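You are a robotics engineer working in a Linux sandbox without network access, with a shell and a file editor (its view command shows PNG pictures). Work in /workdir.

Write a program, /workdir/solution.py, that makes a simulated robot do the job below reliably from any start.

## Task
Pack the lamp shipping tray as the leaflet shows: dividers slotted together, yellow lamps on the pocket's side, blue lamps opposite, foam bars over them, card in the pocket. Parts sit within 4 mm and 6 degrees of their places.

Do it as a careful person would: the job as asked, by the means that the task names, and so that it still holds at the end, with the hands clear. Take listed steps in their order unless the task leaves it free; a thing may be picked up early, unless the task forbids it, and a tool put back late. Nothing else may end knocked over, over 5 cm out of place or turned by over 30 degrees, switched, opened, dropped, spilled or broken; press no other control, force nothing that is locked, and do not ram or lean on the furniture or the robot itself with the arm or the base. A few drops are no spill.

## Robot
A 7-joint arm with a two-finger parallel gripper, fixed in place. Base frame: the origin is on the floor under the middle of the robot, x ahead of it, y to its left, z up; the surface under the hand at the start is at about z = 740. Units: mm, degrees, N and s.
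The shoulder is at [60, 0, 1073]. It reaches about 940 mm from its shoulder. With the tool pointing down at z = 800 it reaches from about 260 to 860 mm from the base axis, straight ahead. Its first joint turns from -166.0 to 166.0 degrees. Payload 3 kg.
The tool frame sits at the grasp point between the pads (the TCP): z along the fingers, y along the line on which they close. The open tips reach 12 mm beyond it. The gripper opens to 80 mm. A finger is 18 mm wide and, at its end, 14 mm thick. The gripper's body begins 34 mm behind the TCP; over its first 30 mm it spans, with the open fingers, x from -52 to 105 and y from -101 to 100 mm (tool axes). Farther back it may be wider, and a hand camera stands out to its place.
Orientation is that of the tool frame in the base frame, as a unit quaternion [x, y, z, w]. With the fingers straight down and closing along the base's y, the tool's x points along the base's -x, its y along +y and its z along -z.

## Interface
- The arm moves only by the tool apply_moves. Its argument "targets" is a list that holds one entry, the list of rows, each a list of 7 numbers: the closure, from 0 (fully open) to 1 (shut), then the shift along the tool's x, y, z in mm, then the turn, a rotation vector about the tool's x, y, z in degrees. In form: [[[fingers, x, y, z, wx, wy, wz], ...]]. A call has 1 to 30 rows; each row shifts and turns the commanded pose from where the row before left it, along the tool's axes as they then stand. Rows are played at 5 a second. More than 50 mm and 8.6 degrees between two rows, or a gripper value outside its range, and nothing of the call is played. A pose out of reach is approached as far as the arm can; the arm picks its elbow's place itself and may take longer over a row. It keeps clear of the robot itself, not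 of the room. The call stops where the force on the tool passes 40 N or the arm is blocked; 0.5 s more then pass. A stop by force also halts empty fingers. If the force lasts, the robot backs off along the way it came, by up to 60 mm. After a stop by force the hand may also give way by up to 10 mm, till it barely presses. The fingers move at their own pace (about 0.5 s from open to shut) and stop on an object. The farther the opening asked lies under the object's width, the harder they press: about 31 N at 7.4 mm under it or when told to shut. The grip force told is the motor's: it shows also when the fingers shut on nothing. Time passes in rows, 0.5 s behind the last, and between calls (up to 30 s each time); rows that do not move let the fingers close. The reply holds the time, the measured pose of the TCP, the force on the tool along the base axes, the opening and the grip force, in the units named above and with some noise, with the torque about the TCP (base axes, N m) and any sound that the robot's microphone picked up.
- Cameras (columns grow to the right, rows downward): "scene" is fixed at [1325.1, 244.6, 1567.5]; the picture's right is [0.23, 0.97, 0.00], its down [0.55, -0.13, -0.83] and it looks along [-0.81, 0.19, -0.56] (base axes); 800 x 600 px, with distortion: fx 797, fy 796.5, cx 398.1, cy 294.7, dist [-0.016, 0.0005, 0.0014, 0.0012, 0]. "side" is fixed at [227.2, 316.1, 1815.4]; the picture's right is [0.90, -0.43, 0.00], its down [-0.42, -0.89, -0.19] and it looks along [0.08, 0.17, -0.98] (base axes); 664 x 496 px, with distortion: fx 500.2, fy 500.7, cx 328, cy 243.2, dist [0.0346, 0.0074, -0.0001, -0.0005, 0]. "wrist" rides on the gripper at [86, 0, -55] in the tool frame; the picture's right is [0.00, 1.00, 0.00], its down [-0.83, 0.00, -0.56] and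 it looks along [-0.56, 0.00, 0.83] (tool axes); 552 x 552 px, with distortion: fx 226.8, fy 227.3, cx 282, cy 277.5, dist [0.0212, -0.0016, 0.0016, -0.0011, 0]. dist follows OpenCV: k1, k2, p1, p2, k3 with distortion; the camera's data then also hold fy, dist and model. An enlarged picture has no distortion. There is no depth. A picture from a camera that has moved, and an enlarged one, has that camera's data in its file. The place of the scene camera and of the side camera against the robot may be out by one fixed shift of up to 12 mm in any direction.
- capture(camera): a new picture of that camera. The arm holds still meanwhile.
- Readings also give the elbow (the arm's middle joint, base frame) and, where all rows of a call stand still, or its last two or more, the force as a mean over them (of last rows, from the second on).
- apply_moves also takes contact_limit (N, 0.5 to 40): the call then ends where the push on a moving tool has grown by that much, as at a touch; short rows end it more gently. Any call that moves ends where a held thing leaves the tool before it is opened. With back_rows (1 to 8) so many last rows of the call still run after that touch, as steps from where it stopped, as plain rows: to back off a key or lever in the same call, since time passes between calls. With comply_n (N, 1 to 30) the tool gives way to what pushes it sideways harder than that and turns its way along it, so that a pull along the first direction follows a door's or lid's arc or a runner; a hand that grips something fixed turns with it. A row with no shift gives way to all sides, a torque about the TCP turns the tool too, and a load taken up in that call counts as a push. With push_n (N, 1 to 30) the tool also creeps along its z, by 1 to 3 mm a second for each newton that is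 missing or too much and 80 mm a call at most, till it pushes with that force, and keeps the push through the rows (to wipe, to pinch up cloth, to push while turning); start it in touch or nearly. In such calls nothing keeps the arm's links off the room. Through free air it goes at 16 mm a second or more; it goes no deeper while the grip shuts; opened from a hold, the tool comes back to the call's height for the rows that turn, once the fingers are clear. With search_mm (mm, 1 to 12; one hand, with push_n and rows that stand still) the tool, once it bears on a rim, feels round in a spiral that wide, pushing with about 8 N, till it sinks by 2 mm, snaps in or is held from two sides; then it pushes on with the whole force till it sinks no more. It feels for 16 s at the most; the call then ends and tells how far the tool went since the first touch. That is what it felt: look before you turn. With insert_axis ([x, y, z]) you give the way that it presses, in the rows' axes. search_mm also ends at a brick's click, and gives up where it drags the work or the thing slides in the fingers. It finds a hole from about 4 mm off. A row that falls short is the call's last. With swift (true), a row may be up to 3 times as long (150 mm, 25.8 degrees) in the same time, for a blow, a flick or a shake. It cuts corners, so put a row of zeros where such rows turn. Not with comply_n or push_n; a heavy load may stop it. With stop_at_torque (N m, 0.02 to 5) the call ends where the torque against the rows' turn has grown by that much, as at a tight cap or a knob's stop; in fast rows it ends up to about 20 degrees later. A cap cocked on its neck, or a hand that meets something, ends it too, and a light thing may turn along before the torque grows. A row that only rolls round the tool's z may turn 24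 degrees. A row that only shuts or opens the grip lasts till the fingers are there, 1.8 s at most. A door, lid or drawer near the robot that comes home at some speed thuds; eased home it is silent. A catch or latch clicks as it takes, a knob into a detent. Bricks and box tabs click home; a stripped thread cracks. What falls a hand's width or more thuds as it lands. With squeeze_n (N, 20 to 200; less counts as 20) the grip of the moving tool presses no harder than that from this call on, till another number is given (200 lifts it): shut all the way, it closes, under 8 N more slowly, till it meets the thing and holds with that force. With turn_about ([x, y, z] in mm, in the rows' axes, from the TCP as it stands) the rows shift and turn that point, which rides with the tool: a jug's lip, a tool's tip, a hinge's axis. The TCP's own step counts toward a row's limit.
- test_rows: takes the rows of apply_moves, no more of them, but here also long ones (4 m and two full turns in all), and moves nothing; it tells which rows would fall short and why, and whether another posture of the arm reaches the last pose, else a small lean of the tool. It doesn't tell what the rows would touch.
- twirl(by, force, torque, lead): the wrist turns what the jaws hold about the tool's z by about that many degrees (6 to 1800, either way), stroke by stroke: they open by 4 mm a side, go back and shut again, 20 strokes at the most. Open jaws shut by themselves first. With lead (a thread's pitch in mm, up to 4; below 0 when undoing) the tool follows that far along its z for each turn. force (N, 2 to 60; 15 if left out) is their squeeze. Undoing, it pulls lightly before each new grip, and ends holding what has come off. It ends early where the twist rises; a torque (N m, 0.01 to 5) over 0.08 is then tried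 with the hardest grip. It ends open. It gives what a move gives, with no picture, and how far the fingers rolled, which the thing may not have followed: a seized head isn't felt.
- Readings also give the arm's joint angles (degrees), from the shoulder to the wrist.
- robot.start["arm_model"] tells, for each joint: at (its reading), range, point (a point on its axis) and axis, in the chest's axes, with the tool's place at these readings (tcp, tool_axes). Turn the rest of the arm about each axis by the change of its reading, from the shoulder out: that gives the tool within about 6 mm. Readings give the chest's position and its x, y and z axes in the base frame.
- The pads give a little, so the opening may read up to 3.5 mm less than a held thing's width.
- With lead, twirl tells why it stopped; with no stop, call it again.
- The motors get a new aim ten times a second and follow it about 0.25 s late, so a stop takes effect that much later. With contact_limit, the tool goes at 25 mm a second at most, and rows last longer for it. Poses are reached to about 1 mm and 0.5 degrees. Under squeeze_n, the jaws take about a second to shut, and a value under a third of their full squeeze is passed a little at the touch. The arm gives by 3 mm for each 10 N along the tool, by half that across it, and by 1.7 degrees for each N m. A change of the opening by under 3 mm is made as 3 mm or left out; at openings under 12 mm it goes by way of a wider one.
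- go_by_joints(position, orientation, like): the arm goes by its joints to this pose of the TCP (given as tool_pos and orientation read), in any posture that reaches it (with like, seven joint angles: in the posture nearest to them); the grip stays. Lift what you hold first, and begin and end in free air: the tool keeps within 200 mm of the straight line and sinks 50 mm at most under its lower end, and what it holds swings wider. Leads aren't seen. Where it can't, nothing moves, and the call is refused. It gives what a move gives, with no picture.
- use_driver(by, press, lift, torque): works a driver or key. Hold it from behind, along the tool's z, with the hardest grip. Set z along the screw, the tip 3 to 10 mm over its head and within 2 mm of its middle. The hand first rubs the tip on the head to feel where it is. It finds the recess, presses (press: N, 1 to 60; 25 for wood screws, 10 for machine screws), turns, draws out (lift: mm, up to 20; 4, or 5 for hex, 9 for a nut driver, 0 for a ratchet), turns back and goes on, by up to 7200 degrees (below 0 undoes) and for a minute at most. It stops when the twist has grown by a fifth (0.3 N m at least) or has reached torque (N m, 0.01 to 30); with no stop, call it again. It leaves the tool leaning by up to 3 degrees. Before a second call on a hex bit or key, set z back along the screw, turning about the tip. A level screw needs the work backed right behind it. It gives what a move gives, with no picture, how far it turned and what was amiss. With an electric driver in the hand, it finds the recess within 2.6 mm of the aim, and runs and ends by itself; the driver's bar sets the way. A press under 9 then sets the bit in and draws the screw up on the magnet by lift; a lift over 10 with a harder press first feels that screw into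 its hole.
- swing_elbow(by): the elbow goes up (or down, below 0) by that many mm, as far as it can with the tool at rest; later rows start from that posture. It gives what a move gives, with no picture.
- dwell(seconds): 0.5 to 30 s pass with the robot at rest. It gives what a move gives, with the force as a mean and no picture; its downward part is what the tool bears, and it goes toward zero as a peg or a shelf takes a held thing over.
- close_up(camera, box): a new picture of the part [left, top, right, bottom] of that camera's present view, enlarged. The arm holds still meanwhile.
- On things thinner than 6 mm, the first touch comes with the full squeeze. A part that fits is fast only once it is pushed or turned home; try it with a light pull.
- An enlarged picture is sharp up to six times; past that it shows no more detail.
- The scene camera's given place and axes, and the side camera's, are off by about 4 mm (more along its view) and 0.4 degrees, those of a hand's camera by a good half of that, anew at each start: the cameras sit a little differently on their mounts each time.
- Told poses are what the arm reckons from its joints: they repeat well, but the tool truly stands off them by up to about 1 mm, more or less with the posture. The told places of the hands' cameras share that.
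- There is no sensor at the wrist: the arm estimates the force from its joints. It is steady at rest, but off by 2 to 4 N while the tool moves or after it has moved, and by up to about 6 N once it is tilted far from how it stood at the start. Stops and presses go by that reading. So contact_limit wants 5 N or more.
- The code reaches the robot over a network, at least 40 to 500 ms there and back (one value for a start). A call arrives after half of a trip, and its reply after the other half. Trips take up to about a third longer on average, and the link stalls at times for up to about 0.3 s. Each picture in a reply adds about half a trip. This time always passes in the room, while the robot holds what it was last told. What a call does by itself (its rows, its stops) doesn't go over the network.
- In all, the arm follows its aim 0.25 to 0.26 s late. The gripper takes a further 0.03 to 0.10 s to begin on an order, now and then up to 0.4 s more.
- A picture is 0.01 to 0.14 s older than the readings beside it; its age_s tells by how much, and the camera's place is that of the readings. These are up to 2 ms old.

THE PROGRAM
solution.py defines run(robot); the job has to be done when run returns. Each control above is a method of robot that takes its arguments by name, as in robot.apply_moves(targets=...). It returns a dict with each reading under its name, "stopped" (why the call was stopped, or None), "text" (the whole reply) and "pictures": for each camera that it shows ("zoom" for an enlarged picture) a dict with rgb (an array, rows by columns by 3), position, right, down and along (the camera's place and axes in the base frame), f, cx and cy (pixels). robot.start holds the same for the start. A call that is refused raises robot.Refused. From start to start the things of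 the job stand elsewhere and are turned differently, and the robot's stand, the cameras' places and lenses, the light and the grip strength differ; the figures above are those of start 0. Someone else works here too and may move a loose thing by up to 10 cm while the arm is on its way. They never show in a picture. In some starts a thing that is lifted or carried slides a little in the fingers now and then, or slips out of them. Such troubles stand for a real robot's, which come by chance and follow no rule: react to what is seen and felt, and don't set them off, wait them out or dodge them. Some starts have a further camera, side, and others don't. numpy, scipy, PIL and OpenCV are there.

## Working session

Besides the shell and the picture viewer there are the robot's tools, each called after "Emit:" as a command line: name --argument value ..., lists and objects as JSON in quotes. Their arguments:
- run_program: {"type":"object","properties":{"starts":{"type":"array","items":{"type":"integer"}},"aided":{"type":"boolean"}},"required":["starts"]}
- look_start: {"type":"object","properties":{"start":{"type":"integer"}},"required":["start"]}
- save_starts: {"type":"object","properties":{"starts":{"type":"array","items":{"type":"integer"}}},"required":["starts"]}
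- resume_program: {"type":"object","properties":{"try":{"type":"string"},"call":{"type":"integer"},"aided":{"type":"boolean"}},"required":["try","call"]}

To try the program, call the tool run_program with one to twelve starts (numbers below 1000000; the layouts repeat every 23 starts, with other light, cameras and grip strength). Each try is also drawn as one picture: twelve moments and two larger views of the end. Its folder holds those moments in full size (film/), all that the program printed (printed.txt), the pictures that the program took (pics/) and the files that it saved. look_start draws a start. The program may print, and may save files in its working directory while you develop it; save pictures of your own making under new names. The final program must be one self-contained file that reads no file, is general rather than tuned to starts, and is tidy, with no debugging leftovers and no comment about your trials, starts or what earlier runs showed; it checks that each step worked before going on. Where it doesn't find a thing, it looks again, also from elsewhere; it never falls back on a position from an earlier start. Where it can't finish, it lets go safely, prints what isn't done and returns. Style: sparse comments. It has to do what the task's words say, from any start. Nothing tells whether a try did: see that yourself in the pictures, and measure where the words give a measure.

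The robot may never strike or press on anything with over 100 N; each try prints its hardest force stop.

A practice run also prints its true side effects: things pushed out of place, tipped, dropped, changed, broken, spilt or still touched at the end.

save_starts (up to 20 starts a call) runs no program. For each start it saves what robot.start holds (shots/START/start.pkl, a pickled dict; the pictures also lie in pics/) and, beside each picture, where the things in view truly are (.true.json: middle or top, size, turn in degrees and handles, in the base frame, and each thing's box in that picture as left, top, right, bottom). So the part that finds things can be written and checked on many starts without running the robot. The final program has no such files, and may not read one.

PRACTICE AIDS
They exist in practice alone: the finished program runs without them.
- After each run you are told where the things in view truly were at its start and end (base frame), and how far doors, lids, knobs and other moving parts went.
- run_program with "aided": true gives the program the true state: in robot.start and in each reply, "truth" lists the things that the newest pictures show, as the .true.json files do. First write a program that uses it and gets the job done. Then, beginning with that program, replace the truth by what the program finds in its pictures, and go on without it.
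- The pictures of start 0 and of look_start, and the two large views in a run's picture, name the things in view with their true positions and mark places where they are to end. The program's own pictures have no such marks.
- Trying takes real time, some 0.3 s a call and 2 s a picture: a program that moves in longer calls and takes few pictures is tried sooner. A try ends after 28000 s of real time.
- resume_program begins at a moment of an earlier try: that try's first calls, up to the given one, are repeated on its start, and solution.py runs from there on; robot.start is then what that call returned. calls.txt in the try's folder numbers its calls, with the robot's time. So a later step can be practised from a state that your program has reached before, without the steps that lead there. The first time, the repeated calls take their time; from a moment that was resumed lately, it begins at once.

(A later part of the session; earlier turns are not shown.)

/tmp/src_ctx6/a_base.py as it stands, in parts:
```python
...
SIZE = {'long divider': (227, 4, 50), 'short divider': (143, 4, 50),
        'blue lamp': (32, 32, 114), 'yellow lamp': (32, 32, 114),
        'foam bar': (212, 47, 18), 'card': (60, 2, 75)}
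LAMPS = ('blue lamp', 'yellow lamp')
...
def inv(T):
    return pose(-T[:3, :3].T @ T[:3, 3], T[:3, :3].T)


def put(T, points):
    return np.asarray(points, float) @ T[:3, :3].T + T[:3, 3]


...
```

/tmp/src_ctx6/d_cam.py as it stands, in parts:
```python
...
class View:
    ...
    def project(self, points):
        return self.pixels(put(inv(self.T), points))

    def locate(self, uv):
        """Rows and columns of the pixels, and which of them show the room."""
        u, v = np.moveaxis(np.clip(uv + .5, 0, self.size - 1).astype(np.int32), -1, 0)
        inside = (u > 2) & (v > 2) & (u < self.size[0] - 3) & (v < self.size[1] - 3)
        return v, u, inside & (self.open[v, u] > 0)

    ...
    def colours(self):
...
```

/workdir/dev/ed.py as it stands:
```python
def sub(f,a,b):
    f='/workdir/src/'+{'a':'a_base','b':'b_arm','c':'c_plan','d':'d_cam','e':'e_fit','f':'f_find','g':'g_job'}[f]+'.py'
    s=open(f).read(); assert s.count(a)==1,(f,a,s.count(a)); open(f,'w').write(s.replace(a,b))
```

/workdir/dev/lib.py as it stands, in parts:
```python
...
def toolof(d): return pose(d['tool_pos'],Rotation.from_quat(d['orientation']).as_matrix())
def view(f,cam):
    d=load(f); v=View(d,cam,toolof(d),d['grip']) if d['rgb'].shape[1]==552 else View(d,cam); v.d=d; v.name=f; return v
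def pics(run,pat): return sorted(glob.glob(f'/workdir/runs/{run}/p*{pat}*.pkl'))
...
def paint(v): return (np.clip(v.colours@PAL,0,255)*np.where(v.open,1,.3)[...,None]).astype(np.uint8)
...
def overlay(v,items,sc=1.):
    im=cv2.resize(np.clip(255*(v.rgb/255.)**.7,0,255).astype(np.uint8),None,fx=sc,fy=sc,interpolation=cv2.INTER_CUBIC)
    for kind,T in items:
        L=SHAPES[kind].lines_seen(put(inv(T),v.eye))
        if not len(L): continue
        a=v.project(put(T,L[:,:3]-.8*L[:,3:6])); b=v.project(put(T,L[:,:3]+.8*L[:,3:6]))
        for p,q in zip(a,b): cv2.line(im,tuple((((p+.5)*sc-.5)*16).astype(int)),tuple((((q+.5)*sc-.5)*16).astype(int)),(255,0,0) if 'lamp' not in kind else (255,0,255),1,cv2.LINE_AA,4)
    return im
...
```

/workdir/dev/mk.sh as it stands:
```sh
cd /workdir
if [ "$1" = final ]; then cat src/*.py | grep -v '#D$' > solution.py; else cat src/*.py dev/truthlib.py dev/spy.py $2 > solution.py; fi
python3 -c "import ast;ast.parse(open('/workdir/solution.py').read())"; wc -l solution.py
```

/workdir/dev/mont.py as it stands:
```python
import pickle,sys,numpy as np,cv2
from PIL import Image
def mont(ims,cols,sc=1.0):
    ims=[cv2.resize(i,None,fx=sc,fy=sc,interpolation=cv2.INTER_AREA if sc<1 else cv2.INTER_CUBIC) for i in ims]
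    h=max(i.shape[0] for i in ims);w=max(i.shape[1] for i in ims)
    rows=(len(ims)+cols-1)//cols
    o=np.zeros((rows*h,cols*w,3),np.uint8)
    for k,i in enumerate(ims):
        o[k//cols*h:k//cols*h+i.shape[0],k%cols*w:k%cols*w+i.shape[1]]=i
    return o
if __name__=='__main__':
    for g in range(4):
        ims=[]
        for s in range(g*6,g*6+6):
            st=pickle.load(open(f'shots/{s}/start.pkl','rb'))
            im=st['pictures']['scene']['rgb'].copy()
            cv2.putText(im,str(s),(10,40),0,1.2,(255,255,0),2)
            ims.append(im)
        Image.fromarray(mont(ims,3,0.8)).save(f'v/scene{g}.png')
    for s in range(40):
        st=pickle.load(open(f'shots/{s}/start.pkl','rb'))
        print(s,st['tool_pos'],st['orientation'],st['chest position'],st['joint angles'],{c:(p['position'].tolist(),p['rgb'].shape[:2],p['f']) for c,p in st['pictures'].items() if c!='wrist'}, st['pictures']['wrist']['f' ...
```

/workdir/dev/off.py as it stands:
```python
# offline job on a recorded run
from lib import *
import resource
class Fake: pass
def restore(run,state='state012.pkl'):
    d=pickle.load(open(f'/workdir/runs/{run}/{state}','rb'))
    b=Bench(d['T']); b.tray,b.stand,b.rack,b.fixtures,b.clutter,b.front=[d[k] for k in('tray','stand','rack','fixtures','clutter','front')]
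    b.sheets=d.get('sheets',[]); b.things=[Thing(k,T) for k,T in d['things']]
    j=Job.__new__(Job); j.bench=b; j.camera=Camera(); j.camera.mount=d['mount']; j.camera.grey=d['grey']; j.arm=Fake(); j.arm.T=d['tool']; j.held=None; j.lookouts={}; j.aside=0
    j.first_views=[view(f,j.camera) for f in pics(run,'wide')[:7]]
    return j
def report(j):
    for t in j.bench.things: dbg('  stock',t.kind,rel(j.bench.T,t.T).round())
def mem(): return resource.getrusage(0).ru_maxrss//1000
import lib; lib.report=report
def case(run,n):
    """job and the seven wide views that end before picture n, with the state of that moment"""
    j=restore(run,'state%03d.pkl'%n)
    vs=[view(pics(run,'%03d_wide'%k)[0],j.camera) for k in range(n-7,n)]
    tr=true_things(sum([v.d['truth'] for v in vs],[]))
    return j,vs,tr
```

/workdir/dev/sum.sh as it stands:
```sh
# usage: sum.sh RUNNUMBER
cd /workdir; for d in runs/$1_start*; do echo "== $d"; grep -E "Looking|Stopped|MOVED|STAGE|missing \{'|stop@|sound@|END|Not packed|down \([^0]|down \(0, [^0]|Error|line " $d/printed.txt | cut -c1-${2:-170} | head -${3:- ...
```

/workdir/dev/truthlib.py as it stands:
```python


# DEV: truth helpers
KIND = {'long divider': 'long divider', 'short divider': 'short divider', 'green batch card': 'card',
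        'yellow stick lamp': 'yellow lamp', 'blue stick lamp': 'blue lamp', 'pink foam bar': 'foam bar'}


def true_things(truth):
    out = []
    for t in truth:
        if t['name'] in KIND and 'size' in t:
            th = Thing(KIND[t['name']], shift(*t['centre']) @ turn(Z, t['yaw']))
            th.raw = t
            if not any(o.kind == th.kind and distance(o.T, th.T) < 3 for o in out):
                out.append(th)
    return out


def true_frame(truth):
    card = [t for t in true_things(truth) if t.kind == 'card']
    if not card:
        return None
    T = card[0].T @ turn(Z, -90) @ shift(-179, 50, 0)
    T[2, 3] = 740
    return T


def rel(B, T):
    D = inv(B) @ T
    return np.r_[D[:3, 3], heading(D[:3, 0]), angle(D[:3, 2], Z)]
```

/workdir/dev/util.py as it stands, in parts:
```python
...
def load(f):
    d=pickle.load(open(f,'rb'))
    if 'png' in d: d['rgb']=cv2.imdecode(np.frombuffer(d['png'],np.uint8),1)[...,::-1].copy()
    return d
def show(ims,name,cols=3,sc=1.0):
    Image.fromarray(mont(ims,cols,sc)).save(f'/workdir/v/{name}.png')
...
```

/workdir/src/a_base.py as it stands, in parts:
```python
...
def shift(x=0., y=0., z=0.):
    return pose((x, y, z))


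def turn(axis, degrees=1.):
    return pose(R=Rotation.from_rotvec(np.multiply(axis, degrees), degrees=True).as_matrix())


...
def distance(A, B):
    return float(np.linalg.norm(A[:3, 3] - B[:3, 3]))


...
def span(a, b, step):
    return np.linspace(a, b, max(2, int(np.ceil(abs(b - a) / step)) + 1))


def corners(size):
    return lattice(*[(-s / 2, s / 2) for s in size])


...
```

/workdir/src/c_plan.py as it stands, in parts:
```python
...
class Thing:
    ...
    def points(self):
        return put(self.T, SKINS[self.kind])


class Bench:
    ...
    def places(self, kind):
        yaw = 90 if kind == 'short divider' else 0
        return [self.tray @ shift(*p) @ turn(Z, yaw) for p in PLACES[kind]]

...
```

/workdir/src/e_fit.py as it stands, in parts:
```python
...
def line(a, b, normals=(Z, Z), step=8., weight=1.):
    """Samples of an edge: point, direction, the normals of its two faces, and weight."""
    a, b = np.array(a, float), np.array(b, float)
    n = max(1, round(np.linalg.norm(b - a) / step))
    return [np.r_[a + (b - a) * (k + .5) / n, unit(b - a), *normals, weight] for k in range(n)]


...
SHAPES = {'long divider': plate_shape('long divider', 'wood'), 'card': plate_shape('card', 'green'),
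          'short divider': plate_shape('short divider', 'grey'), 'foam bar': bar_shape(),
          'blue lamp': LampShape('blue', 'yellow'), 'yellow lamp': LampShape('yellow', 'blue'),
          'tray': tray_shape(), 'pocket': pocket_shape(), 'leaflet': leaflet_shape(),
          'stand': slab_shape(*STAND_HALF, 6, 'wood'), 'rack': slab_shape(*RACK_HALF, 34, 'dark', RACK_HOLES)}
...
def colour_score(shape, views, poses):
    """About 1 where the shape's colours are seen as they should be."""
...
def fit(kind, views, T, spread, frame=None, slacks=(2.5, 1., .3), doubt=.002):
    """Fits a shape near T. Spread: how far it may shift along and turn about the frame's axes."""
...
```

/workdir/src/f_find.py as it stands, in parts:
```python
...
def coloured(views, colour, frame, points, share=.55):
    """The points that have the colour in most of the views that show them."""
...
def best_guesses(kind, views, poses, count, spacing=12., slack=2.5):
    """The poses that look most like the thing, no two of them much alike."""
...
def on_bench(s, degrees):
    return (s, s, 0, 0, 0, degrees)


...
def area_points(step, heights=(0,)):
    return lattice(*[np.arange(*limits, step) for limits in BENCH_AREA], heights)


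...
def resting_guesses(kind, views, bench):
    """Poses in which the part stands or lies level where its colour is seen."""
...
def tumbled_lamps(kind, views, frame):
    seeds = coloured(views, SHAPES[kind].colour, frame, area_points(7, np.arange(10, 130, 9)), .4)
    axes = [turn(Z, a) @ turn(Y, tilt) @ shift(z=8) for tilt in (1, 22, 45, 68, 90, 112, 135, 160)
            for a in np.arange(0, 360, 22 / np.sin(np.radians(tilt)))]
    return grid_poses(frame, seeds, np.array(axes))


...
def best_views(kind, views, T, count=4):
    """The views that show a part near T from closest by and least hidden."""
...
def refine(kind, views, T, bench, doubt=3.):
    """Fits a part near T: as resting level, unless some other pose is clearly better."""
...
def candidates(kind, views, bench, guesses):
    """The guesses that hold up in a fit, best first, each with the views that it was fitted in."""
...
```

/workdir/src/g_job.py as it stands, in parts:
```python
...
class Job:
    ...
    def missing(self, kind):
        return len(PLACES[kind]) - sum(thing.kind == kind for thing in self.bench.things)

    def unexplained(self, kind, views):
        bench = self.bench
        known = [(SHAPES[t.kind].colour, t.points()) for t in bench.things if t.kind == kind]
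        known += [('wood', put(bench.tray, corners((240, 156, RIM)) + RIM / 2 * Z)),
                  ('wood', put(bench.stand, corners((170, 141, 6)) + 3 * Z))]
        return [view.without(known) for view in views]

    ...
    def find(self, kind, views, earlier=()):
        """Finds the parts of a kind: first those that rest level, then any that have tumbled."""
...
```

View /workdir/v/a.png

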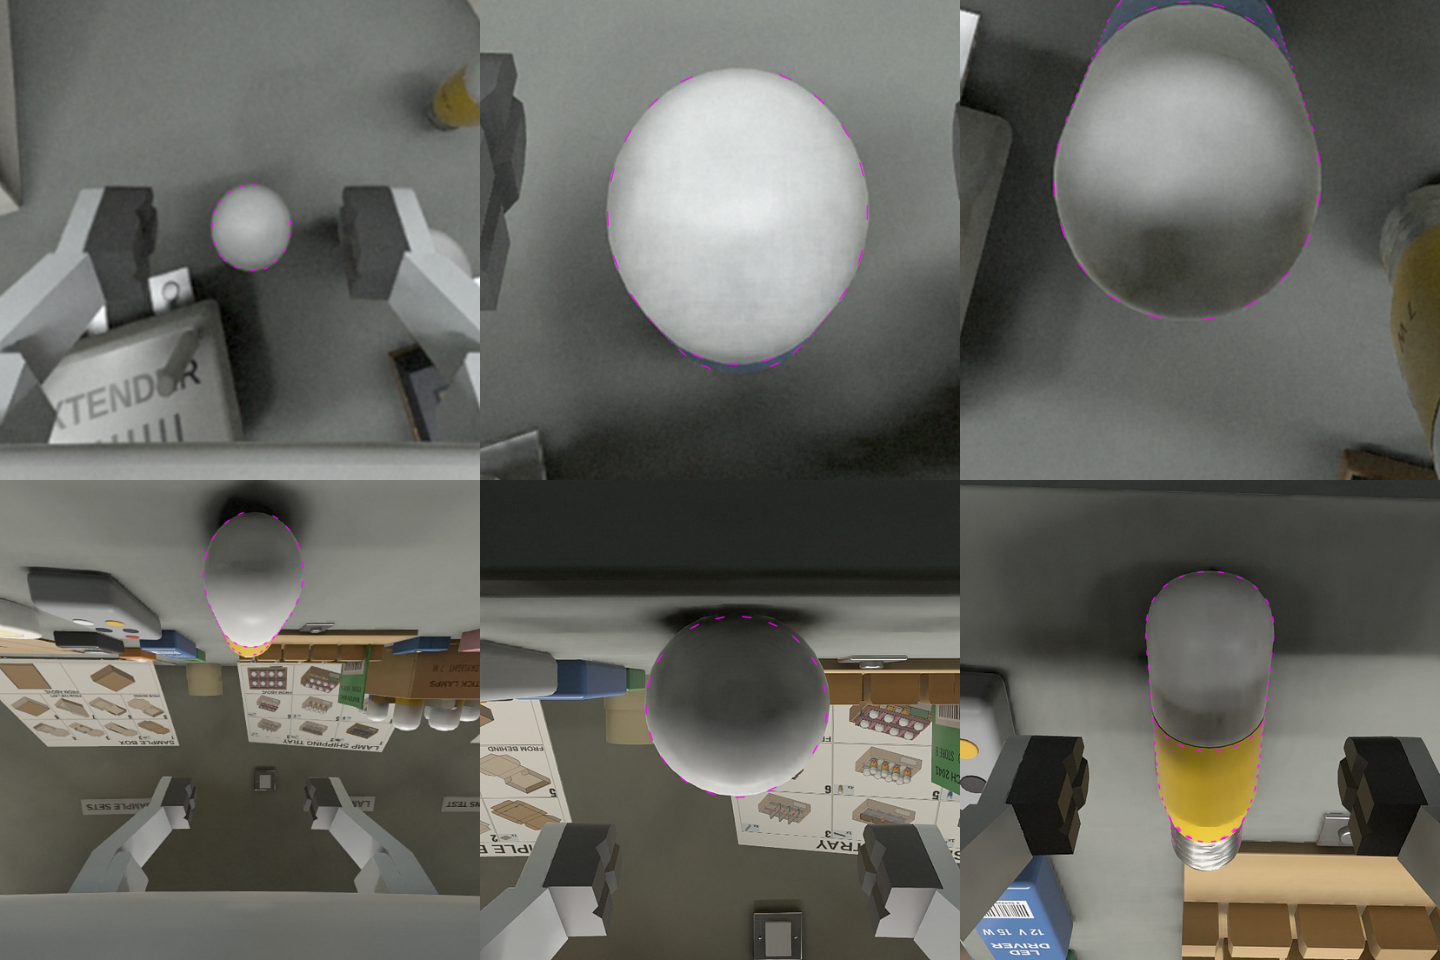

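```bash
cd /workdir; python3 - <<'E'
import sys; sys.path.insert(0,'/workdir/dev')
from ed import sub
sub('e','''            rows += [line(points[i], points[j]) for i, j in itertools.pairwise(
                np.unique(np.searchsorted(way, span(0, way[-1], 5)))) if np.mean(abs(cos[i:j]) < 1) > .5]
''','''            marks = np.unique(np.searchsorted(way, span(0, way[-1], 5)))
            rows += [line(points[i], points[j], weight=1.3 if z[j] > 46 else .85)
                     for i, j in itertools.pairwise(marks) if np.mean(abs(cos[i:j]) < 1) > .5]
''')
E
cd dev; export OMP_NUM_THREADS=1; python3 lampeval.py 031_start69 031_start72 031_start82 031_start93 024_start63 024_start64 024_start66 023_start59 023_start61 023_start62 &
cat > stockeval.py <<'E'
from off import *
for run in sys.argv[1:]:
    j=restore(run); b=j.bench; was=[t for t in b.things if t.kind in LAMPS]; b.things=[t for t in b.things if t.kind not in LAMPS]
    out=[]; t0=time.time()
    for kind in LAMPS:
        rest=j.unexplained(kind,j.first_views); poses=resting_guesses(kind,rest,b)
        fits=candidates(kind,j.first_views,b,best_guesses(kind,rest,poses,8,25))
        for f,_ in fits:
            d=min(distance(f.T,t.T) for t in was if t.kind==kind); out.append((d,f.edges))
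    good=[e for d,e in out if d<3]; bad=[round(e,2) for d,e in out if d>=3]
    print(run,len(good),'min %.2f'%min(good),'maxd %.1f'%max(d for d,e in out if d<3),'others',bad,'%.1fs'%(time.time()-t0),flush=True)
E
python3 stockeval.py 031_start69 031_start72 031_start82 031_start93 033_start71 033_start73 033_start74 033_start75 024_start63 024_start64 024_start66 023_start59 023_start61 023_start62 022_start47 022_start51 022_start55; wait
```

```text
031_start69 10 min 0.52 maxd 2.5 others [] 5.0s
031_start72 10 min 0.63 maxd 0.5 others [] 4.8s
031_start82 9 min 0.62 maxd 0.5 others [] 5.0s
031_start93 11 min 0.61 maxd 0.4 others [] 4.5s
033_start71 9 min 0.65 maxd 0.4 others [] 5.2s
033_start73 9 min 0.55 maxd 0.3 others [] 5.1s
033_start74 10 min 0.53 maxd 0.5 others [] 4.8s
033_start75 9 min 0.54 maxd 0.3 others [0.44] 4.8s
pre 0 10 2 old e 0.57 min 0.56 err 1.36 max 1.51 t 0.10 | new e 0.68 min 0.66 err 1.29 max 1.77 t 0.03
pre 10 20 12 old e 0.61 min 0.53 err 0.95 max 1.82 t 0.10 | new e 0.64 min 0.51 err 0.94 max 1.94 t 0.03
pre 20 30 55 old e 0.64 min 0.54 err 0.94 max 2.12 t 0.11 | new e 0.65 min 0.55 err 0.86 max 1.88 t 0.04
pre 30 90 14 old e 0.61 min 0.47 err 0.81 max 1.63 t 0.11 | new e 0.62 min 0.48 err 0.81 max 1.60 t 0.04
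low 0 10 1 old e 0.45 min 0.45 err 0.68 max 0.68 t 0.12 | new e 0.75 min 0.75 err 0.50 max 0.50 t 0.04
low 10 20 6 old e 0.64 min 0.57 err 1.43 max 3.91 t 0.12 | new e 0.75 min 0.70 err 1.03 max 1.48 t 0.04
low 20 30 7 old e 0.68 min 0.66 err 1.00 max 1.74 t 0.12 | new e 0.69 min 0.66 err 0.92 max 1.29 t 0.03
low 30 90 69 old e 0.72 min 0.55 err 0.89 max 2.31 t 0.12 | new e 0.70 min 0.48 err 0.88 max 2.21 t 0.04
post 0 10 2 old e 0.46 min 0.42 err 1.36 max 1.50 t 0.11 | new e 0.78 min 0.77 err 1.13 max 1.14 t 0.04
post 10 20 7 old e 0.62 min 0.60 err 1.25 max 1.92 t 0.11 | new e 0.78 min 0.71 err 1.20 max 1.74 t 0.03
post 20 30 61 old e 0.60 min 0.51 err 0.85 max 2.29 t 0.11 | new e 0.62 min 0.51 err 0.79 max 2.17 t 0.04
post 30 90 13 old e 0.54 min 0.44 err 0.86 max 1.96 t 0.11 | new e 0.51 min 0.43 err 1.12 max 4.07 t 0.04
024_start63 10 min 0.51 maxd 0.7 others [0.44] 4.7s
024_start64 10 min 0.57 maxd 0.4 others [] 4.8s
024_start66 9 min 0.59 maxd 0.3 others [0.43] 5.6s
023_start59 9 min 0.64 maxd 0.6 others [0.35] 5.5s
023_start61 10 min 0.58 maxd 0.5 others [0.34] 5.6s
023_start62 10 min 0.62 maxd 1.0 others [] 5.1s
022_start47 9 min 0.55 maxd 0.3 others [0.35] 5.3s
022_start51 11 min 0.55 maxd 1.2 others [] 4.7s
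022_start55 9 min 0.52 maxd 0.2 others [0.41] 5.5s
```

```bash
cd /workdir/dev; cat > t2.py <<'E'
from off import *
import util
rng=np.random.default_rng(0); ims=[]
for run in '031_start69 031_start72 031_start82 031_start93 024_start63 024_start64 024_start66 023_start59 023_start61 023_start62'.split():
    j=restore(run)
    for f in pics(run,'post_*lamp'):
        kind=os.path.basename(f).split('_')[2]+' lamp'
        v=view(f,j.camera); tool=toolof(v.d)
        T=min(j.bench.places(kind),key=lambda P:np.linalg.norm((P-tool)[:2,3]))
        if np.linalg.norm((T-tool)[:2,3])>30: continue
        r=refine(kind,[v],T,j.bench); s=fit(kind,[v],T,on_bench(1,.7),slacks=(1,.3),doubt=.01)
        if distance(r.T,T)>2.4 or distance(s.T,T)>2.4 or s.edges<.45:
            print(run,os.path.basename(f),'found %.2f'%r.edges,rel(T,r.T)[:3],'seated %.2f'%s.edges,rel(T,s.T)[:3]); ims.append(cv2.resize(overlay(v,[(kind,r.T)]),(400,400)))
util.show(ims[:4],'a',4)
E
python3 t2.py
```

```text
031_start72 p054_post_yellow_lamp.pkl found 0.43 [ 0.16 -0.16  0.  ] seated 0.43 [ 0.15 -0.16  0.  ]
024_start64 p039_post_blue_lamp.pkl found 0.52 [-3.25 -0.63  2.47] seated 0.41 [1.12 0.72 0.  ]
024_start66 p035_post_blue_lamp.pkl found 0.44 [ 0.45 -0.    0.  ] seated 0.43 [ 0.5  -0.01  0.  ]
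023_start61 p039_post_blue_lamp.pkl found 0.43 [-2.11 -0.48  0.  ] seated 0.43 [-1.8  -0.35  0.  ]
```

```bash
cd /workdir; python3 - <<'E'
import sys; sys.path.insert(0,'/workdir/dev')
from ed import sub
sub('g','seated.edges > found.edges - .08:','seated.edges > found.edges - (.15 if kind in LAMPS else .08):')
E
sh dev/mk.sh dev
```

```text
2075 solution.py
```

Emit:
run_program --starts '[76,77,78,79]'

```text
start 76: the program ran to its end; ended at 740 s after 382 calls; force stops 0; side effects: none; picture: runs/034_start76/film.png
truly, at the start (base frame, mm): long divider middle [792.0, 274.0, 765.0], turned 48.0 degrees; short divider middle [673.0, 345.0, 771.0], turned 45.0 degrees; short divider middle [697.0, 322.0, 771.0], turned 45.0 degrees; short divider middle [720.0, 298.0, 771.0], turned 45.0 degrees; green batch card middle [650.0, 368.0, 783.0], turned 45.0 degrees; yellow stick lamp middle [346.0, 521.0, 797.0], turned 134.0 degrees; yellow stick lamp middle [302.0, 757.0, 797.0], turned -67.0 degrees; yellow stick lamp middle [295.0, 470.0, 797.0], turned 156.0 degrees; yellow stick lamp middle [463.0, 769.0, 797.0], turned 1.0 degrees; pink foam bar middle [454.0, 317.0, 749.0], turned 137.0 degrees; blue stick lamp middle [268.0, 619.0, 805.0], turned -45.0 degrees; blue stick lamp middle [206.0, 547.0, 797.0], turned 153.0 degrees; blue stick lamp middle [180.0, 634.0, 797.0], turned 119.0 degrees; blue stick lamp middle [519.0, 736.0, 797.0], turned 108.0 degrees; pink foam bar middle [487.0, 411.0, 749.0], turned 131.0 degrees; remote middle [716.0, 112.0, 748.0], turned -48.0 degrees
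truly, at the end (base frame, mm): long divider middle [559.0, 529.0, 799.0], turned 135.0 degrees; short divider middle [521.0, 567.0, 799.0], turned 45.0 degrees; short divider middle [559.0, 530.0, 799.0], turned 45.0 degrees; short divider middle [597.0, 492.0, 799.0], turned 45.0 degrees; green batch card middle [465.0, 513.0, 802.0], turned 135.0 degrees; yellow stick lamp middle [516.0, 524.0, 803.0], turned 133.0 degrees; yellow stick lamp middle [593.0, 448.0, 803.0], turned -82.0 degrees; yellow stick lamp middle [478.0, 563.0, 803.0], turned 156.0 degrees; yellow stick lamp middle [554.0, 487.0, 803.0], turned 46.0 degrees; pink foam bar middle [581.0, 554.0, 833.0], turned 135.0 degrees; blue stick lamp middle [639.0, 496.0, 803.0], turned -90.0 degrees; blue stick lamp middle [525.0, 610.0, 803.0], turned 153.0 degrees; blue stick lamp middle [601.0, 534.0, 803.0], turned 119.0 degrees; blue stick lamp middle [562.0, 572.0, 803.0], turned 152.0 degrees; pink foam bar middle [535.0, 505.0, 833.0], turned 135.0 degrees; lamp shipping tray middle [556.0, 527.0, 775.0], turned -45.0 degrees

start 77: the program ran to its end; ended at 1613 s after 1073 calls; force stops 0; side effects: none; picture: runs/034_start77/film.png
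truly, at the start (base frame, mm): long divider middle [774.0, 122.0, 765.0], turned 39.0 degrees; short divider middle [709.0, 239.0, 771.0], turned 45.0 degrees; short divider middle [732.0, 216.0, 771.0], turned 45.0 degrees; short divider middle [755.0, 192.0, 771.0], turned 45.0 degrees; green batch card middle [685.0, 262.0, 783.0], turned 45.0 degrees; yellow stick lamp middle [284.0, 564.0, 797.0], turned -60.0 degrees; yellow stick lamp middle [590.0, 611.0, 797.0], turned -108.0 degrees; yellow stick lamp middle [541.0, 296.0, 797.0], turned 141.0 degrees; yellow stick lamp middle [517.0, 658.0, 772.0], turned 125.0 degrees; pink foam bar middle [379.0, 324.0, 749.0], turned -56.0 degrees; blue stick lamp middle [359.0, 675.0, 797.0], turned -68.0 degrees; blue stick lamp middle [422.0, 403.0, 797.0], turned -143.0 degrees; blue stick lamp middle [175.0, 558.0, 797.0], turned -84.0 degrees; blue stick lamp middle [459.0, 783.0, 797.0], turned -116.0 degrees; pink foam bar middle [587.0, 137.0, 749.0], turned -46.0 degrees; lamp shipping tray middle [591.0, 422.0, 775.0], turned -45.0 degrees
truly, at the end (base frame, mm): long divider middle [594.0, 424.0, 799.0], turned 135.0 degrees; short divider middle [632.0, 386.0, 799.0], turned 45.0 degrees; short divider middle [594.0, 424.0, 799.0], turned 45.0 degrees; short divider middle [555.0, 462.0, 799.0], turned 45.0 degrees; green batch card middle [499.0, 406.0, 802.0], turned 135.0 degrees; yellow stick lamp middle [552.0, 420.0, 803.0], turned -60.0 degrees; yellow stick lamp middle [628.0, 343.0, 803.0], turned -137.0 degrees; yellow stick lamp middle [514.0, 458.0, 803.0], turned 141.0 degrees; yellow stick lamp middle [589.0, 382.0, 803.0], turned 22.0 degrees; pink foam bar middle [570.0, 400.0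, 833.0], turned -44.0 degrees; blue stick lamp middle [675.0, 390.0, 803.0], turned -113.0 degrees; blue stick lamp middle [560.0, 505.0, 803.0], turned -143.0 degrees; blue stick lamp middle [636.0, 428.0, 803.0], turned -84.0 degrees; blue stick lamp middle [598.0, 466.0, 803.0], turned -71.0 degrees; pink foam bar middle [618.0, 448.0, 833.0], turned -45.0 degrees; lamp shipping tray middle [591.0, 421.0, 775.0], turned -45.0 degrees

start 78: the program ran to its end; ended at 628 s after 395 calls; force stops 0; side effects: none; picture: runs/034_start78/film.png
truly, at the start (base frame, mm): long divider middle [740.0, 146.0, 765.0], turned 46.0 degrees; short divider middle [673.0, 274.0, 771.0], turned 45.0 degrees; short divider middle [697.0, 251.0, 771.0], turned 45.0 degrees; short divider middle [720.0, 228.0, 771.0], turned 45.0 degrees; green batch card middle [650.0, 298.0, 783.0], turned 45.0 degrees; yellow stick lamp middle [564.0, 613.0, 797.0], turned 126.0 degrees; yellow stick lamp middle [534.0, 668.0, 797.0], turned -81.0 degrees; yellow stick lamp middle [388.0, 748.0, 797.0], turned 2.0 degrees; yellow stick lamp middle [480.0, 718.0, 797.0], turned 72.0 degrees; pink foam bar middle [398.0, 317.0, 749.0], turned -41.0 degrees; blue stick lamp middle [201.0, 603.0, 797.0], turned 44.0 degrees; blue stick lamp middle [219.0, 485.0, 797.0], turned 110.0 degrees; blue stick lamp middle [299.0, 451.0, 797.0], turned -158.0 degrees; blue stick lamp middle [275.0, 656.0, 797.0], turned 179.0 degrees; pink foam bar middle [468.0, 355.0, 749.0], turned -45.0 degrees; lamp shipping tray middle [556.0, 457.0, 775.0], turned -45.0 degrees
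truly, at the end (base frame, mm): long divider middle [559.0, 459.0, 799.0], turned 135.0 degrees; short divider middle [520.0, 497.0, 799.0], turned 45.0 degrees; short divider middle [559.0, 460.0, 799.0], turned 45.0 degrees; short divider middle [596.0, 421.0, 799.0], turned 45.0 degrees; green batch card middle [465.0, 442.0, 802.0], turned 135.0 degrees; yellow stick lamp middle [477.0, 494.0, 803.0], turned 126.0 degrees; yellow stick lamp middle [593.0, 379.0, 803.0], turned -51.0 degrees; yellow stick lamp middle [517.0, 455.0, 803.0], turned 63.0 degrees; yellow stick lamp middle [555.0, 417.0, 803.0], turned 27.0 degrees; pink foam bar middle [581.0, 483.0, 833.0], turned -45.0 degrees; blue stick lamp middle [525.0, 540.0, 803.0], turned 44.0 degrees; blue stick lamp middle [639.0, 426.0, 803.0], turned 66.0 degrees; blue stick lamp middle [563.0, 501.0, 803.0], turned -158.0 degrees; blue stick lamp middle [600.0, 464.0, 803.0], turned 180.0 degrees; pink foam bar middle [536.0, 437.0, 833.0], turned -45.0 degrees; lamp shipping tray middle [556.0, 457.0, 775.0], turned -45.0 degrees

start 79: the program ran to its end; ended at 912 s after 480 calls; force stops 0; side effects: none; picture: runs/034_start79/film.png
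truly, at the start (base frame, mm): long divider middle [740.0, 221.0, 765.0], turned 49.0 degrees; short divider middle [638.0, 310.0, 771.0], turned 45.0 degrees; short divider middle [661.0, 286.0, 771.0], turned 45.0 degrees; short divider middle [684.0, 263.0, 771.0], turned 45.0 degrees; green batch card middle [614.0, 333.0, 783.0], turned 45.0 degrees; yellow stick lamp middle [394.0, 787.0, 797.0], turned 14.0 degrees; yellow stick lamp middle [186.0, 551.0, 797.0], turned -154.0 degrees; yellow stick lamp middle [367.0, 624.0, 805.0], turned -45.0 degrees; yellow stick lamp middle [592.0, 624.0, 797.0], turned -97.0 degrees; pink foam bar middle [379.0, 316.0, 749.0], turned -45.0 degrees; blue stick lamp middle [235.0, 438.0, 797.0], turned 173.0 degrees; blue stick lamp middle [212.0, 701.0, 797.0], turned -1.0 degrees; blue stick lamp middle [138.0, 616.0, 797.0], turned -4.0 degrees; blue stick lamp middle [509.0, 670.0, 797.0], turned -114.0 degrees; pink foam bar middle [442.0, 369.0, 749.0], turned 136.0 degrees; remote middle [680.0, 76.0, 748.0], turned -48.0 degrees
truly, at the end (base frame, mm): long divider middle [523.0, 494.0, 799.0], turned 135.0 degrees; short divider middle [484.0, 532.0, 799.0], turned 45.0 degrees; short divider middle [562.0, 456.0, 799.0], turned 45.0 degrees; short divider middle [523.0, 494.0, 799.0], turned 45.0 degrees; green batch card middle [429.0, 474.0, 802.0], turned 135.0 degrees; yellow stick lamp middle [519.0, 452.0, 803.0], turned 44.0 degrees; yellow stick lamp middle [481.0, 489.0, 803.0], turned -154.0 degrees; yellow stick lamp middle [442.0, 527.0, 803.0], turned -45.0 degrees; yellow stick lamp middle [557.0, 413.0, 803.0], turned -112.0 degrees; pink foam bar middle [546.0, 517.0, 833.0], turned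 -45.0 degrees; blue stick lamp middle [527.0, 536.0, 803.0], turned 120.0 degrees; blue stick lamp middle [565.0, 498.0, 803.0], turned 0.0 degrees; blue stick lamp middle [489.0, 574.0, 803.0], turned -3.0 degrees; blue stick lamp middle [603.0, 460.0, 803.0], turned -69.0 degrees; pink foam bar middle [499.0, 470.0, 833.0], turned -45.0 degrees; lamp shipping tray middle [520.0, 491.0, 775.0], turned -45.0 degrees
```

```bash
cd /workdir; sh dev/sum.sh 034 150 16
```

```text
== runs/034_start76
foam bar STAGE cost 53 G [0. 0. 6.] [-0. -0. 90.] from [  34. -136.    9.  176.    0.] to [  20. -200.    9.  180.    0.] [call 335 p59 t648 real 332 
   MOVED by [ -45.3   85.7    0.  -174.5    0. ] 
END [call 382 p67 t740 real 366 cpu 85 373MB]
== runs/034_start77
  missing {'yellow lamp': 1} front -275.0 [call 45 p12 t61 real 120 cpu 56 379MB]
  missing {'yellow lamp': 1} front -275.0 [call 95 p22 t142 real 156 cpu 66 456MB]
Looking again: no yellow lamp in sight
  missing {'yellow lamp': 1} front -275.0 [call 358 p69 t578 real 342 cpu 110 456MB]
  missing {'yellow lamp': 1} front -275.0 [call 403 p79 t640 real 369 cpu 121 531MB]
Looking again: no yellow lamp in sight
  missing {'yellow lamp': 1} front -275.0 [call 436 p86 t686 real 400 cpu 140 531MB]
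  missing {'yellow lamp': 1} front -275.0 [call 483 p96 t753 real 428 cpu 150 574MB]
Looking again: no yellow lamp in sight
  missing {'yellow lamp': 1} front -275.0 [call 519 p103 t802 real 458 cpu 168 574MB]
  missing {'yellow lamp': 1} front -275.0 [call 567 p113 t868 real 484 cpu 178 574MB]
Looking again: no yellow lamp in sight
  missing {'yellow lamp': 1} front -275.0 [call 601 p120 t914 real 515 cpu 197 574MB]
  missing {'yellow lamp': 1} front -275.0 [call 650 p130 t981 real 540 cpu 206 574MB]
Looking again: no yellow lamp in sight
  missing {'yellow lamp': 1} front -275.0 [call 684 p137 t1028 real 569 cpu 223 574MB]
== runs/034_start78
foam bar STAGE cost 55 G [0. 0. 6.] [-0. -0. 90.] from [  10. -138.    9.  180.    0.] to [  20. -200.    9.  180.    0.] [call 329 p59 t524 real 311 
END [call 395 p68 t628 real 350 cpu 90 365MB]
== runs/034_start79
   stop@183: stopped in row 4: the held thing left the tool; the commanded pose is  [ 0.1 -0.4  0. ]
Looking again: stopped in row 4: the held thing left the tool; the commanded pose is now the measured one
blue lamp STAGE cost 98 G [0. 0. 5.] [ -0. -80.   0.] from [-121. -194.   16.   33.   90.] to [-340. -190.   57.   30.    0.] [call 239 p45 t461 real 
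foam bar STAGE cost 50 G [0. 0. 6.] [-0. -0. 90.] from [  37. -139.    9.  176.    0.] to [ 220. -180.    9.  180.    0.] [call 392 p72 t749 real 401 
END [call 480 p84 t911 real 458 cpu 121 474MB]
```

```bash
cd /workdir; grep -vE "^       |stock (foam|card|short|long|blue)" runs/034_start77/printed.txt | awk '/t1028/ && !s {s=1} s' | cut -c1-190 | head -32; cd dev; cat > t1.py <<'E'
from off import *
import util
r='034_start77'
ims=[util.load(pics(r,'%03d'%k)[0])['rgb'] for k in (0,1,3,16,17,19)]
util.show([cv2.resize(i,(600,600),interpolation=cv2.INTER_CUBIC) for i in ims],'a',3)
j=restore(r); print(put(inv(j.bench.T),(517,658,772)))
E
python3 t1.py
```

```text
  missing {'yellow lamp': 1} front -275.0 [call 684 p137 t1028 real 569 cpu 223 574MB]
  missing {'yellow lamp': 1} front -275.0 [call 730 p147 t1090 real 593 cpu 232 577MB]
Looking again: no yellow lamp in sight
[call 730 p147 t1090 real 593 cpu 232 577MB]
  missing {'yellow lamp': 1} front -275.0 [call 760 p154 t1133 real 621 cpu 249 577MB]
  missing {'yellow lamp': 1} front -275.0 [call 808 p164 t1197 real 645 cpu 259 577MB]
Looking again: no yellow lamp in sight
[call 808 p164 t1197 real 645 cpu 259 577MB]
  missing {'yellow lamp': 1} front -275.0 [call 843 p171 t1245 real 674 cpu 275 577MB]
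  missing {'yellow lamp': 1} front -275.0 [call 884 p181 t1306 real 699 cpu 284 577MB]
Looking again: no yellow lamp in sight
[call 884 p181 t1306 real 699 cpu 284 577MB]
  missing {'yellow lamp': 1} front -275.0 [call 921 p188 t1356 real 728 cpu 301 577MB]
  stock yellow lamp [-219.  111.   32.  -90.   65.] 
  missing {} front -275.0 [call 966 p198 t1418 real 753 cpu 310 577MB]
yellow lamp STAGE cost 93 G [ 0.  0. 32.] [ -0. -55.   0.] from [-219.  111.   32.  -90.   65.] to [-340.   50.   57.  180.    0.] [call 966 p198 t1418 real 759 cpu 317 577MB]
   look e0.73 c0.36 shift [ 0.7 -0.2 -1. ] 
   look e0.89 c0.10 shift [-0.5 -0.   0.3] 
   gripped 30.3 27.0 off [0.6 0.2 0. ]  [61. 58. -7. 75.  5. 38. 10.]
   in hand e0.05 -> 0.67 [ 1.  -0.  -2.6  0.   1.3] was  now 
   rests e0.80 c0.42 [   0.5   -0.7    0.  -135.1    0. ]  true 
yellow lamp packs cost 39 G [ 0.  0. 38.] [-0.  0.  0.] from [-340.   51.   57. -135.    0.] to [  27.  -33.   63. -135.    0.] [call 989 p202 t1473 real 776 cpu 318 577MB]
   look e0.72 c0.52 shift [-0.1 -0.   0. ] 
   look e0.72 c0.56 shift [-0.   0.2  0. ] 
   gripped 30.3 27.5 off [-0.2  0.  -0.1]  [ 72.  60. -12.  61.  11.  60.  60.]
   in hand e0.60 -> 0.68 [-1.  -0.  -1.4  0.   1.6] was  now 
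   down (0, 0) aim -3 height 0.2 [-1.2 -1.4  0.7] 30.3
   seated e0.60 c0.46 [0.5 0.1 0.  0.  0. ]
   rests e0.60 c0.46 [0.5 0.1 0.  0.  0. ]  true 
foam bar packs cost 20 G [0. 0. 6.] [-0.  0.  0.] from [ 198. -208.    9.  179.    0.] to [  0.  33.  96. 180.   0.] [call 1012 p206 t1509 real 789 cpu 319 577MB]
   look e0.76 c0.75 shift [-0.2  0.1  0. ] 
   look e0.66 c0.69 shift [-0.3 -0.1  0. ] 
[-218.61  111.26   32.  ]
```

View /workdir/v/a.png

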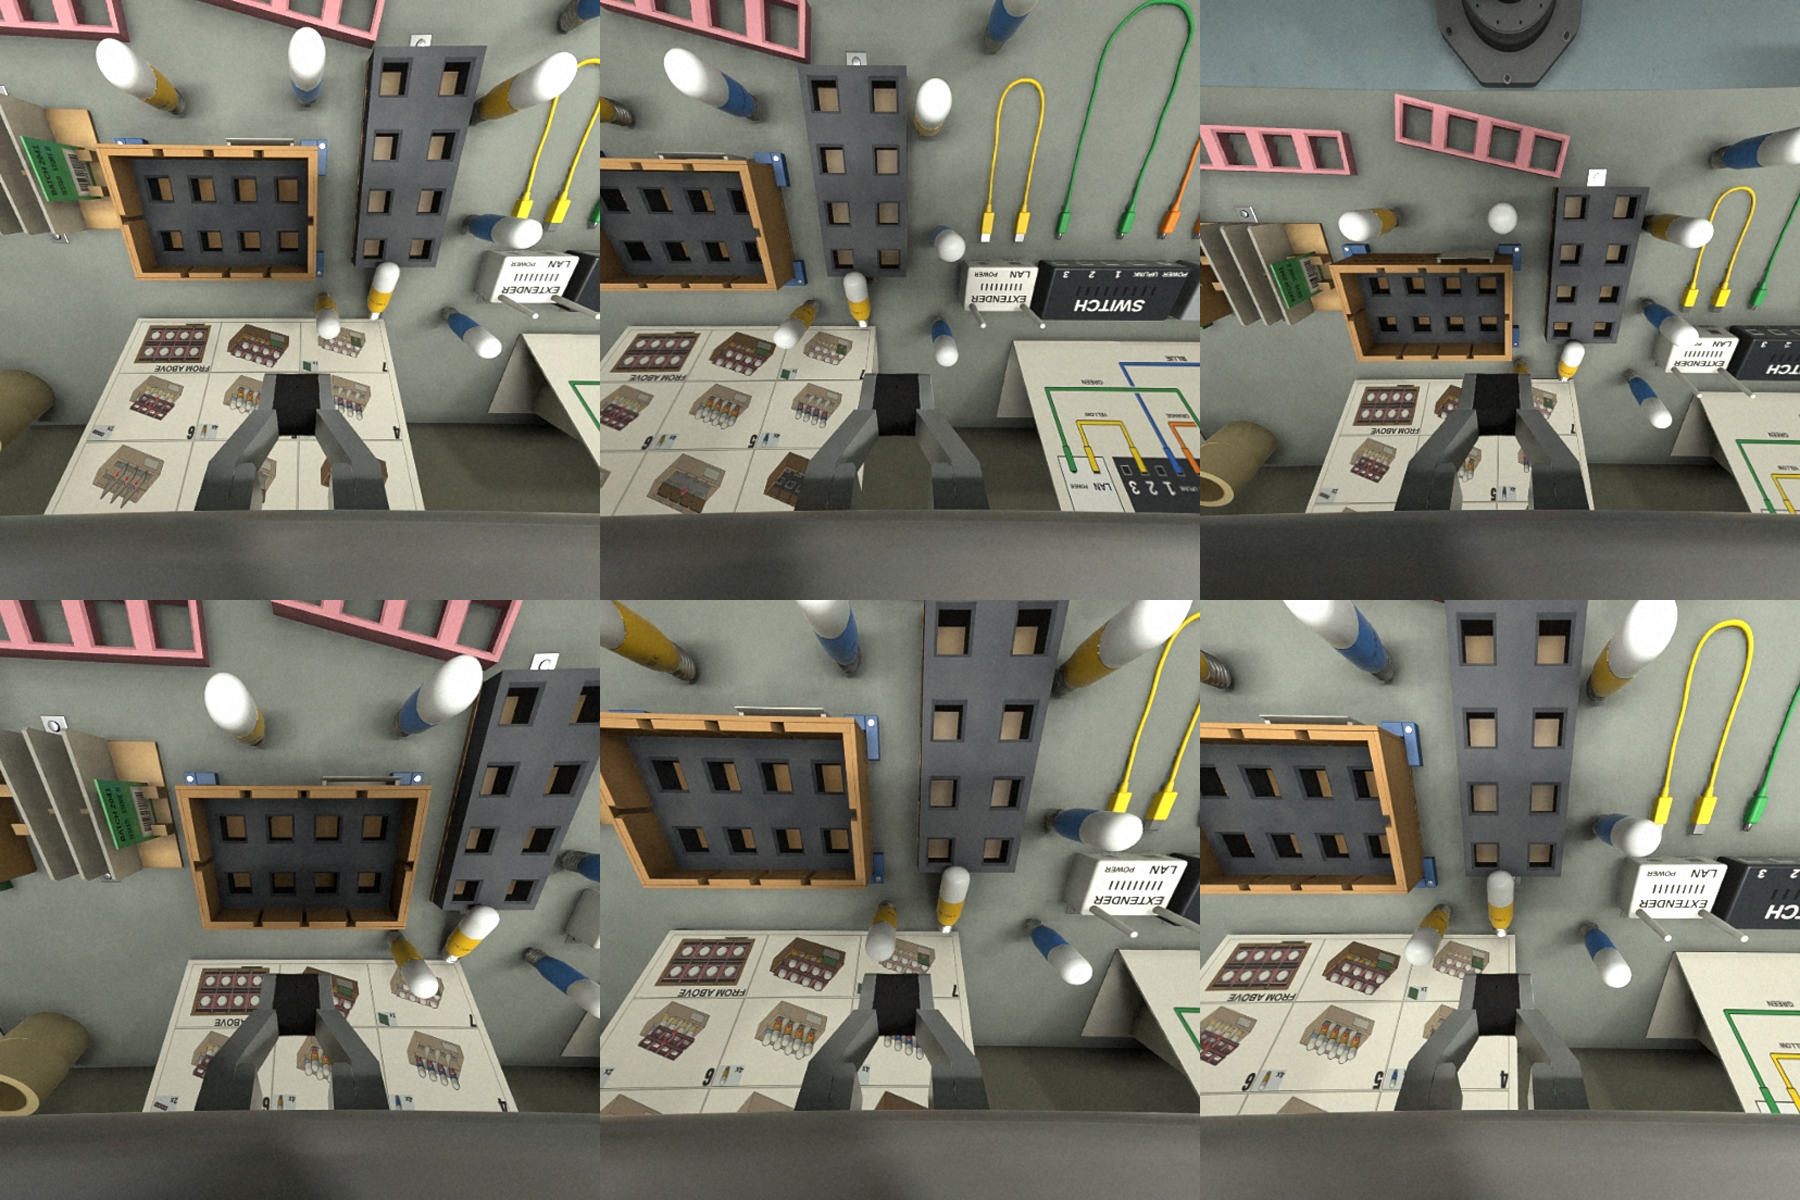

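```bash
cd /workdir; grep -E "^       yellow" runs/034_start77/printed.txt | head -24; cd dev; cat > t2.py <<'E'
from off import *
r='034_start77'; j=restore(r); b=j.bench; kind='yellow lamp'; views=j.first_views
T=b.T@shift(-219,111,32)@turn(Z,-90)@turn(Y,65)
near=best_views(kind,views,T); f=refine(kind,near,T,b); print('true',rel(b.T,f.T),f.edges,f.colour)
rest=j.unexplained(kind,views)
seeds = coloured(rest, 'yellow', b.T, area_points(7, np.arange(10, 130, 9)), .4)
c=put(inv(b.T)@f.T,-8*Z); d=np.linalg.norm(seeds-c,axis=1); print(len(seeds),'near',(d<15).sum(),d.min())
for v,w in zip(views,rest):
    vv,uu,ins=v.locate(v.project(put(b.T,c)[None])); print(ins,v.colours[vv,uu,1],w.colours[vv,uu,1],v.rgb[vv,uu])
poses=tumbled_lamps(kind,rest,b.T); n=len(poses)
poses = poses[(poses @ np.c_[.9 * corners(SIZE[kind]), np.ones(8)].T)[:, 2].min(axis=1) > b.top - 10]
print(n,len(poses))
shape=SHAPES[kind]
for P in best_guesses(kind,rest,poses,14): print(rel(b.T,P).round(),colour_score(shape,rest,P[None]))
print('true colour',colour_score(shape,rest,f.T[None]))
show([np.hstack([paint(v),paint(w)]) for v,w in zip(views[:2],rest[:2])],'a',1)
E
python3 t2.py
```

```text
       yellow lamp [-135.  129.   57.   45.    0.] e0.61 c0.74
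       yellow lamp [  53. -128.   57.   45.    0.] e0.70 c0.63
       yellow lamp [-318. -120.   57.   45.    0.] e0.70 c0.60
       yellow lamp [-213.  127.   48.   45.   15.] e0.23 c0.59
       yellow lamp [-136.  130.   57.   45.    0.] e0.54 c0.71
       yellow lamp [-452.  -11.   57.   45.    0.] e0.11 c0.24
       yellow lamp [-203.  118.   58.   54.   17.] e0.21 c0.51
       yellow lamp [-156.  153.   57.   45.    0.] e0.19 c0.23
       yellow lamp [-220.  118.   28.  -72.  123.] e0.49 c0.76
       yellow lamp [-219.  119.   27.  -58.  124.] e0.48 c0.80
       yellow lamp [-219.  119.   28.  -81.  123.] e0.50 c0.73
       yellow lamp [-219.  117.   30. -108.  124.] e0.49 c0.75
       yellow lamp [-219.  111.   32. -106.   64.] e0.74 c0.77
       yellow lamp [-219.  111.   32. -106.   63.] e0.74 c0.74
       yellow lamp [-219.  117.   30. -105.  123.] e0.48 c0.76
       yellow lamp [-219.  117.   30. -105.  123.] e0.48 c0.76
       yellow lamp [-220.  119.   28.  -66.  122.] e0.47 c0.79
       yellow lamp [-218.  131.   45.   64.    9.] e0.22 c0.59
       yellow lamp [-220.  126.   57.   45.    0.] e0.18 c0.50
       yellow lamp [-447.  -13.   57.   45.    0.] e0.10 c0.30
       yellow lamp [-212.  126.   50.   42.   10.] e0.17 c0.60
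       yellow lamp [-230.  122.   57.   49.   13.] e0.21 c0.47
       yellow lamp [-402.  -12.   57.   45.    0.] e0.15 c0.24
       yellow lamp [-219.  118.   28.  -90.  123.] e0.50 c0.79
true [-218.89  111.16   31.49  -68.87   63.16] 0.7655120655613837 0.7378665208816528
873 near 31 2.310684156912995
[ True] [1.] [1.] [[206 161  36]]
[ True] [1.] [1.] [[201 159  35]]
[ True] [0.01] [0.01] [[250 234 180]]
[ True] [0.12] [0.12] [[252 233 176]]
[ True] [1.] [1.] [[196 152  34]]
[False] [0.] [0.] [[24 27 19]]
[ True] [1.] [1.] [[190 146  31]]
75951 55625
[-220.  123.   25.  -85.  112.] [0.73]
[-216.  123.   25.  -61.  112.] [0.66]
[-224.  123.   25. -109.  112.] [0.65]
[-213.  116.   34.  -85.  112.] [0.64]
[-220.  109.   31.  -99.   68.] [0.63]
[-217.  109.   31.  -75.   68.] [0.6]
[-219.  115.   40.  -87.  135.] [0.59]
[-217.  116.   34. -109.  112.] [0.58]
[-219.  124.   28.   88.   90.] [0.57]
[-217.  133.   44.   59.   22.] [0.57]
[-216.  130.   44.    0.   22.] [0.56]
[-217.  129.   19.  132.   90.] [0.55]
[-223.  130.   19.   66.   90.] [0.55]
[-219.  130.   45.    0.    1.] [0.55]
true colour [0.74]
```

```bash
cd /workdir; python3 - <<'E'
import sys; sys.path.insert(0,'/workdir/dev')
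from ed import sub
sub('f','''        return height > -7 and (''','''        return height > (-13 if kind in LAMPS else -7) and (''')
E
cd dev; cat > t2.py <<'E'
from off import *
r='034_start77'; j=restore(r); b=j.bench; print(j.missing('yellow lamp'))
j.find('yellow lamp',j.first_views); print([rel(b.T,t.T).round() for t in b.things if t.kind=='yellow lamp'])
E
python3 t2.py; cd ..; sh dev/mk.sh dev
```

```text
1
[array([  53., -128.,   57.,   45.,    0.]), array([-318., -120.,   57.,   45.,    0.]), array([-135.,  129.,   57.,   45.,    0.]), array([-219.,  111.,   32., -109.,   63.])]
2075 solution.py
```

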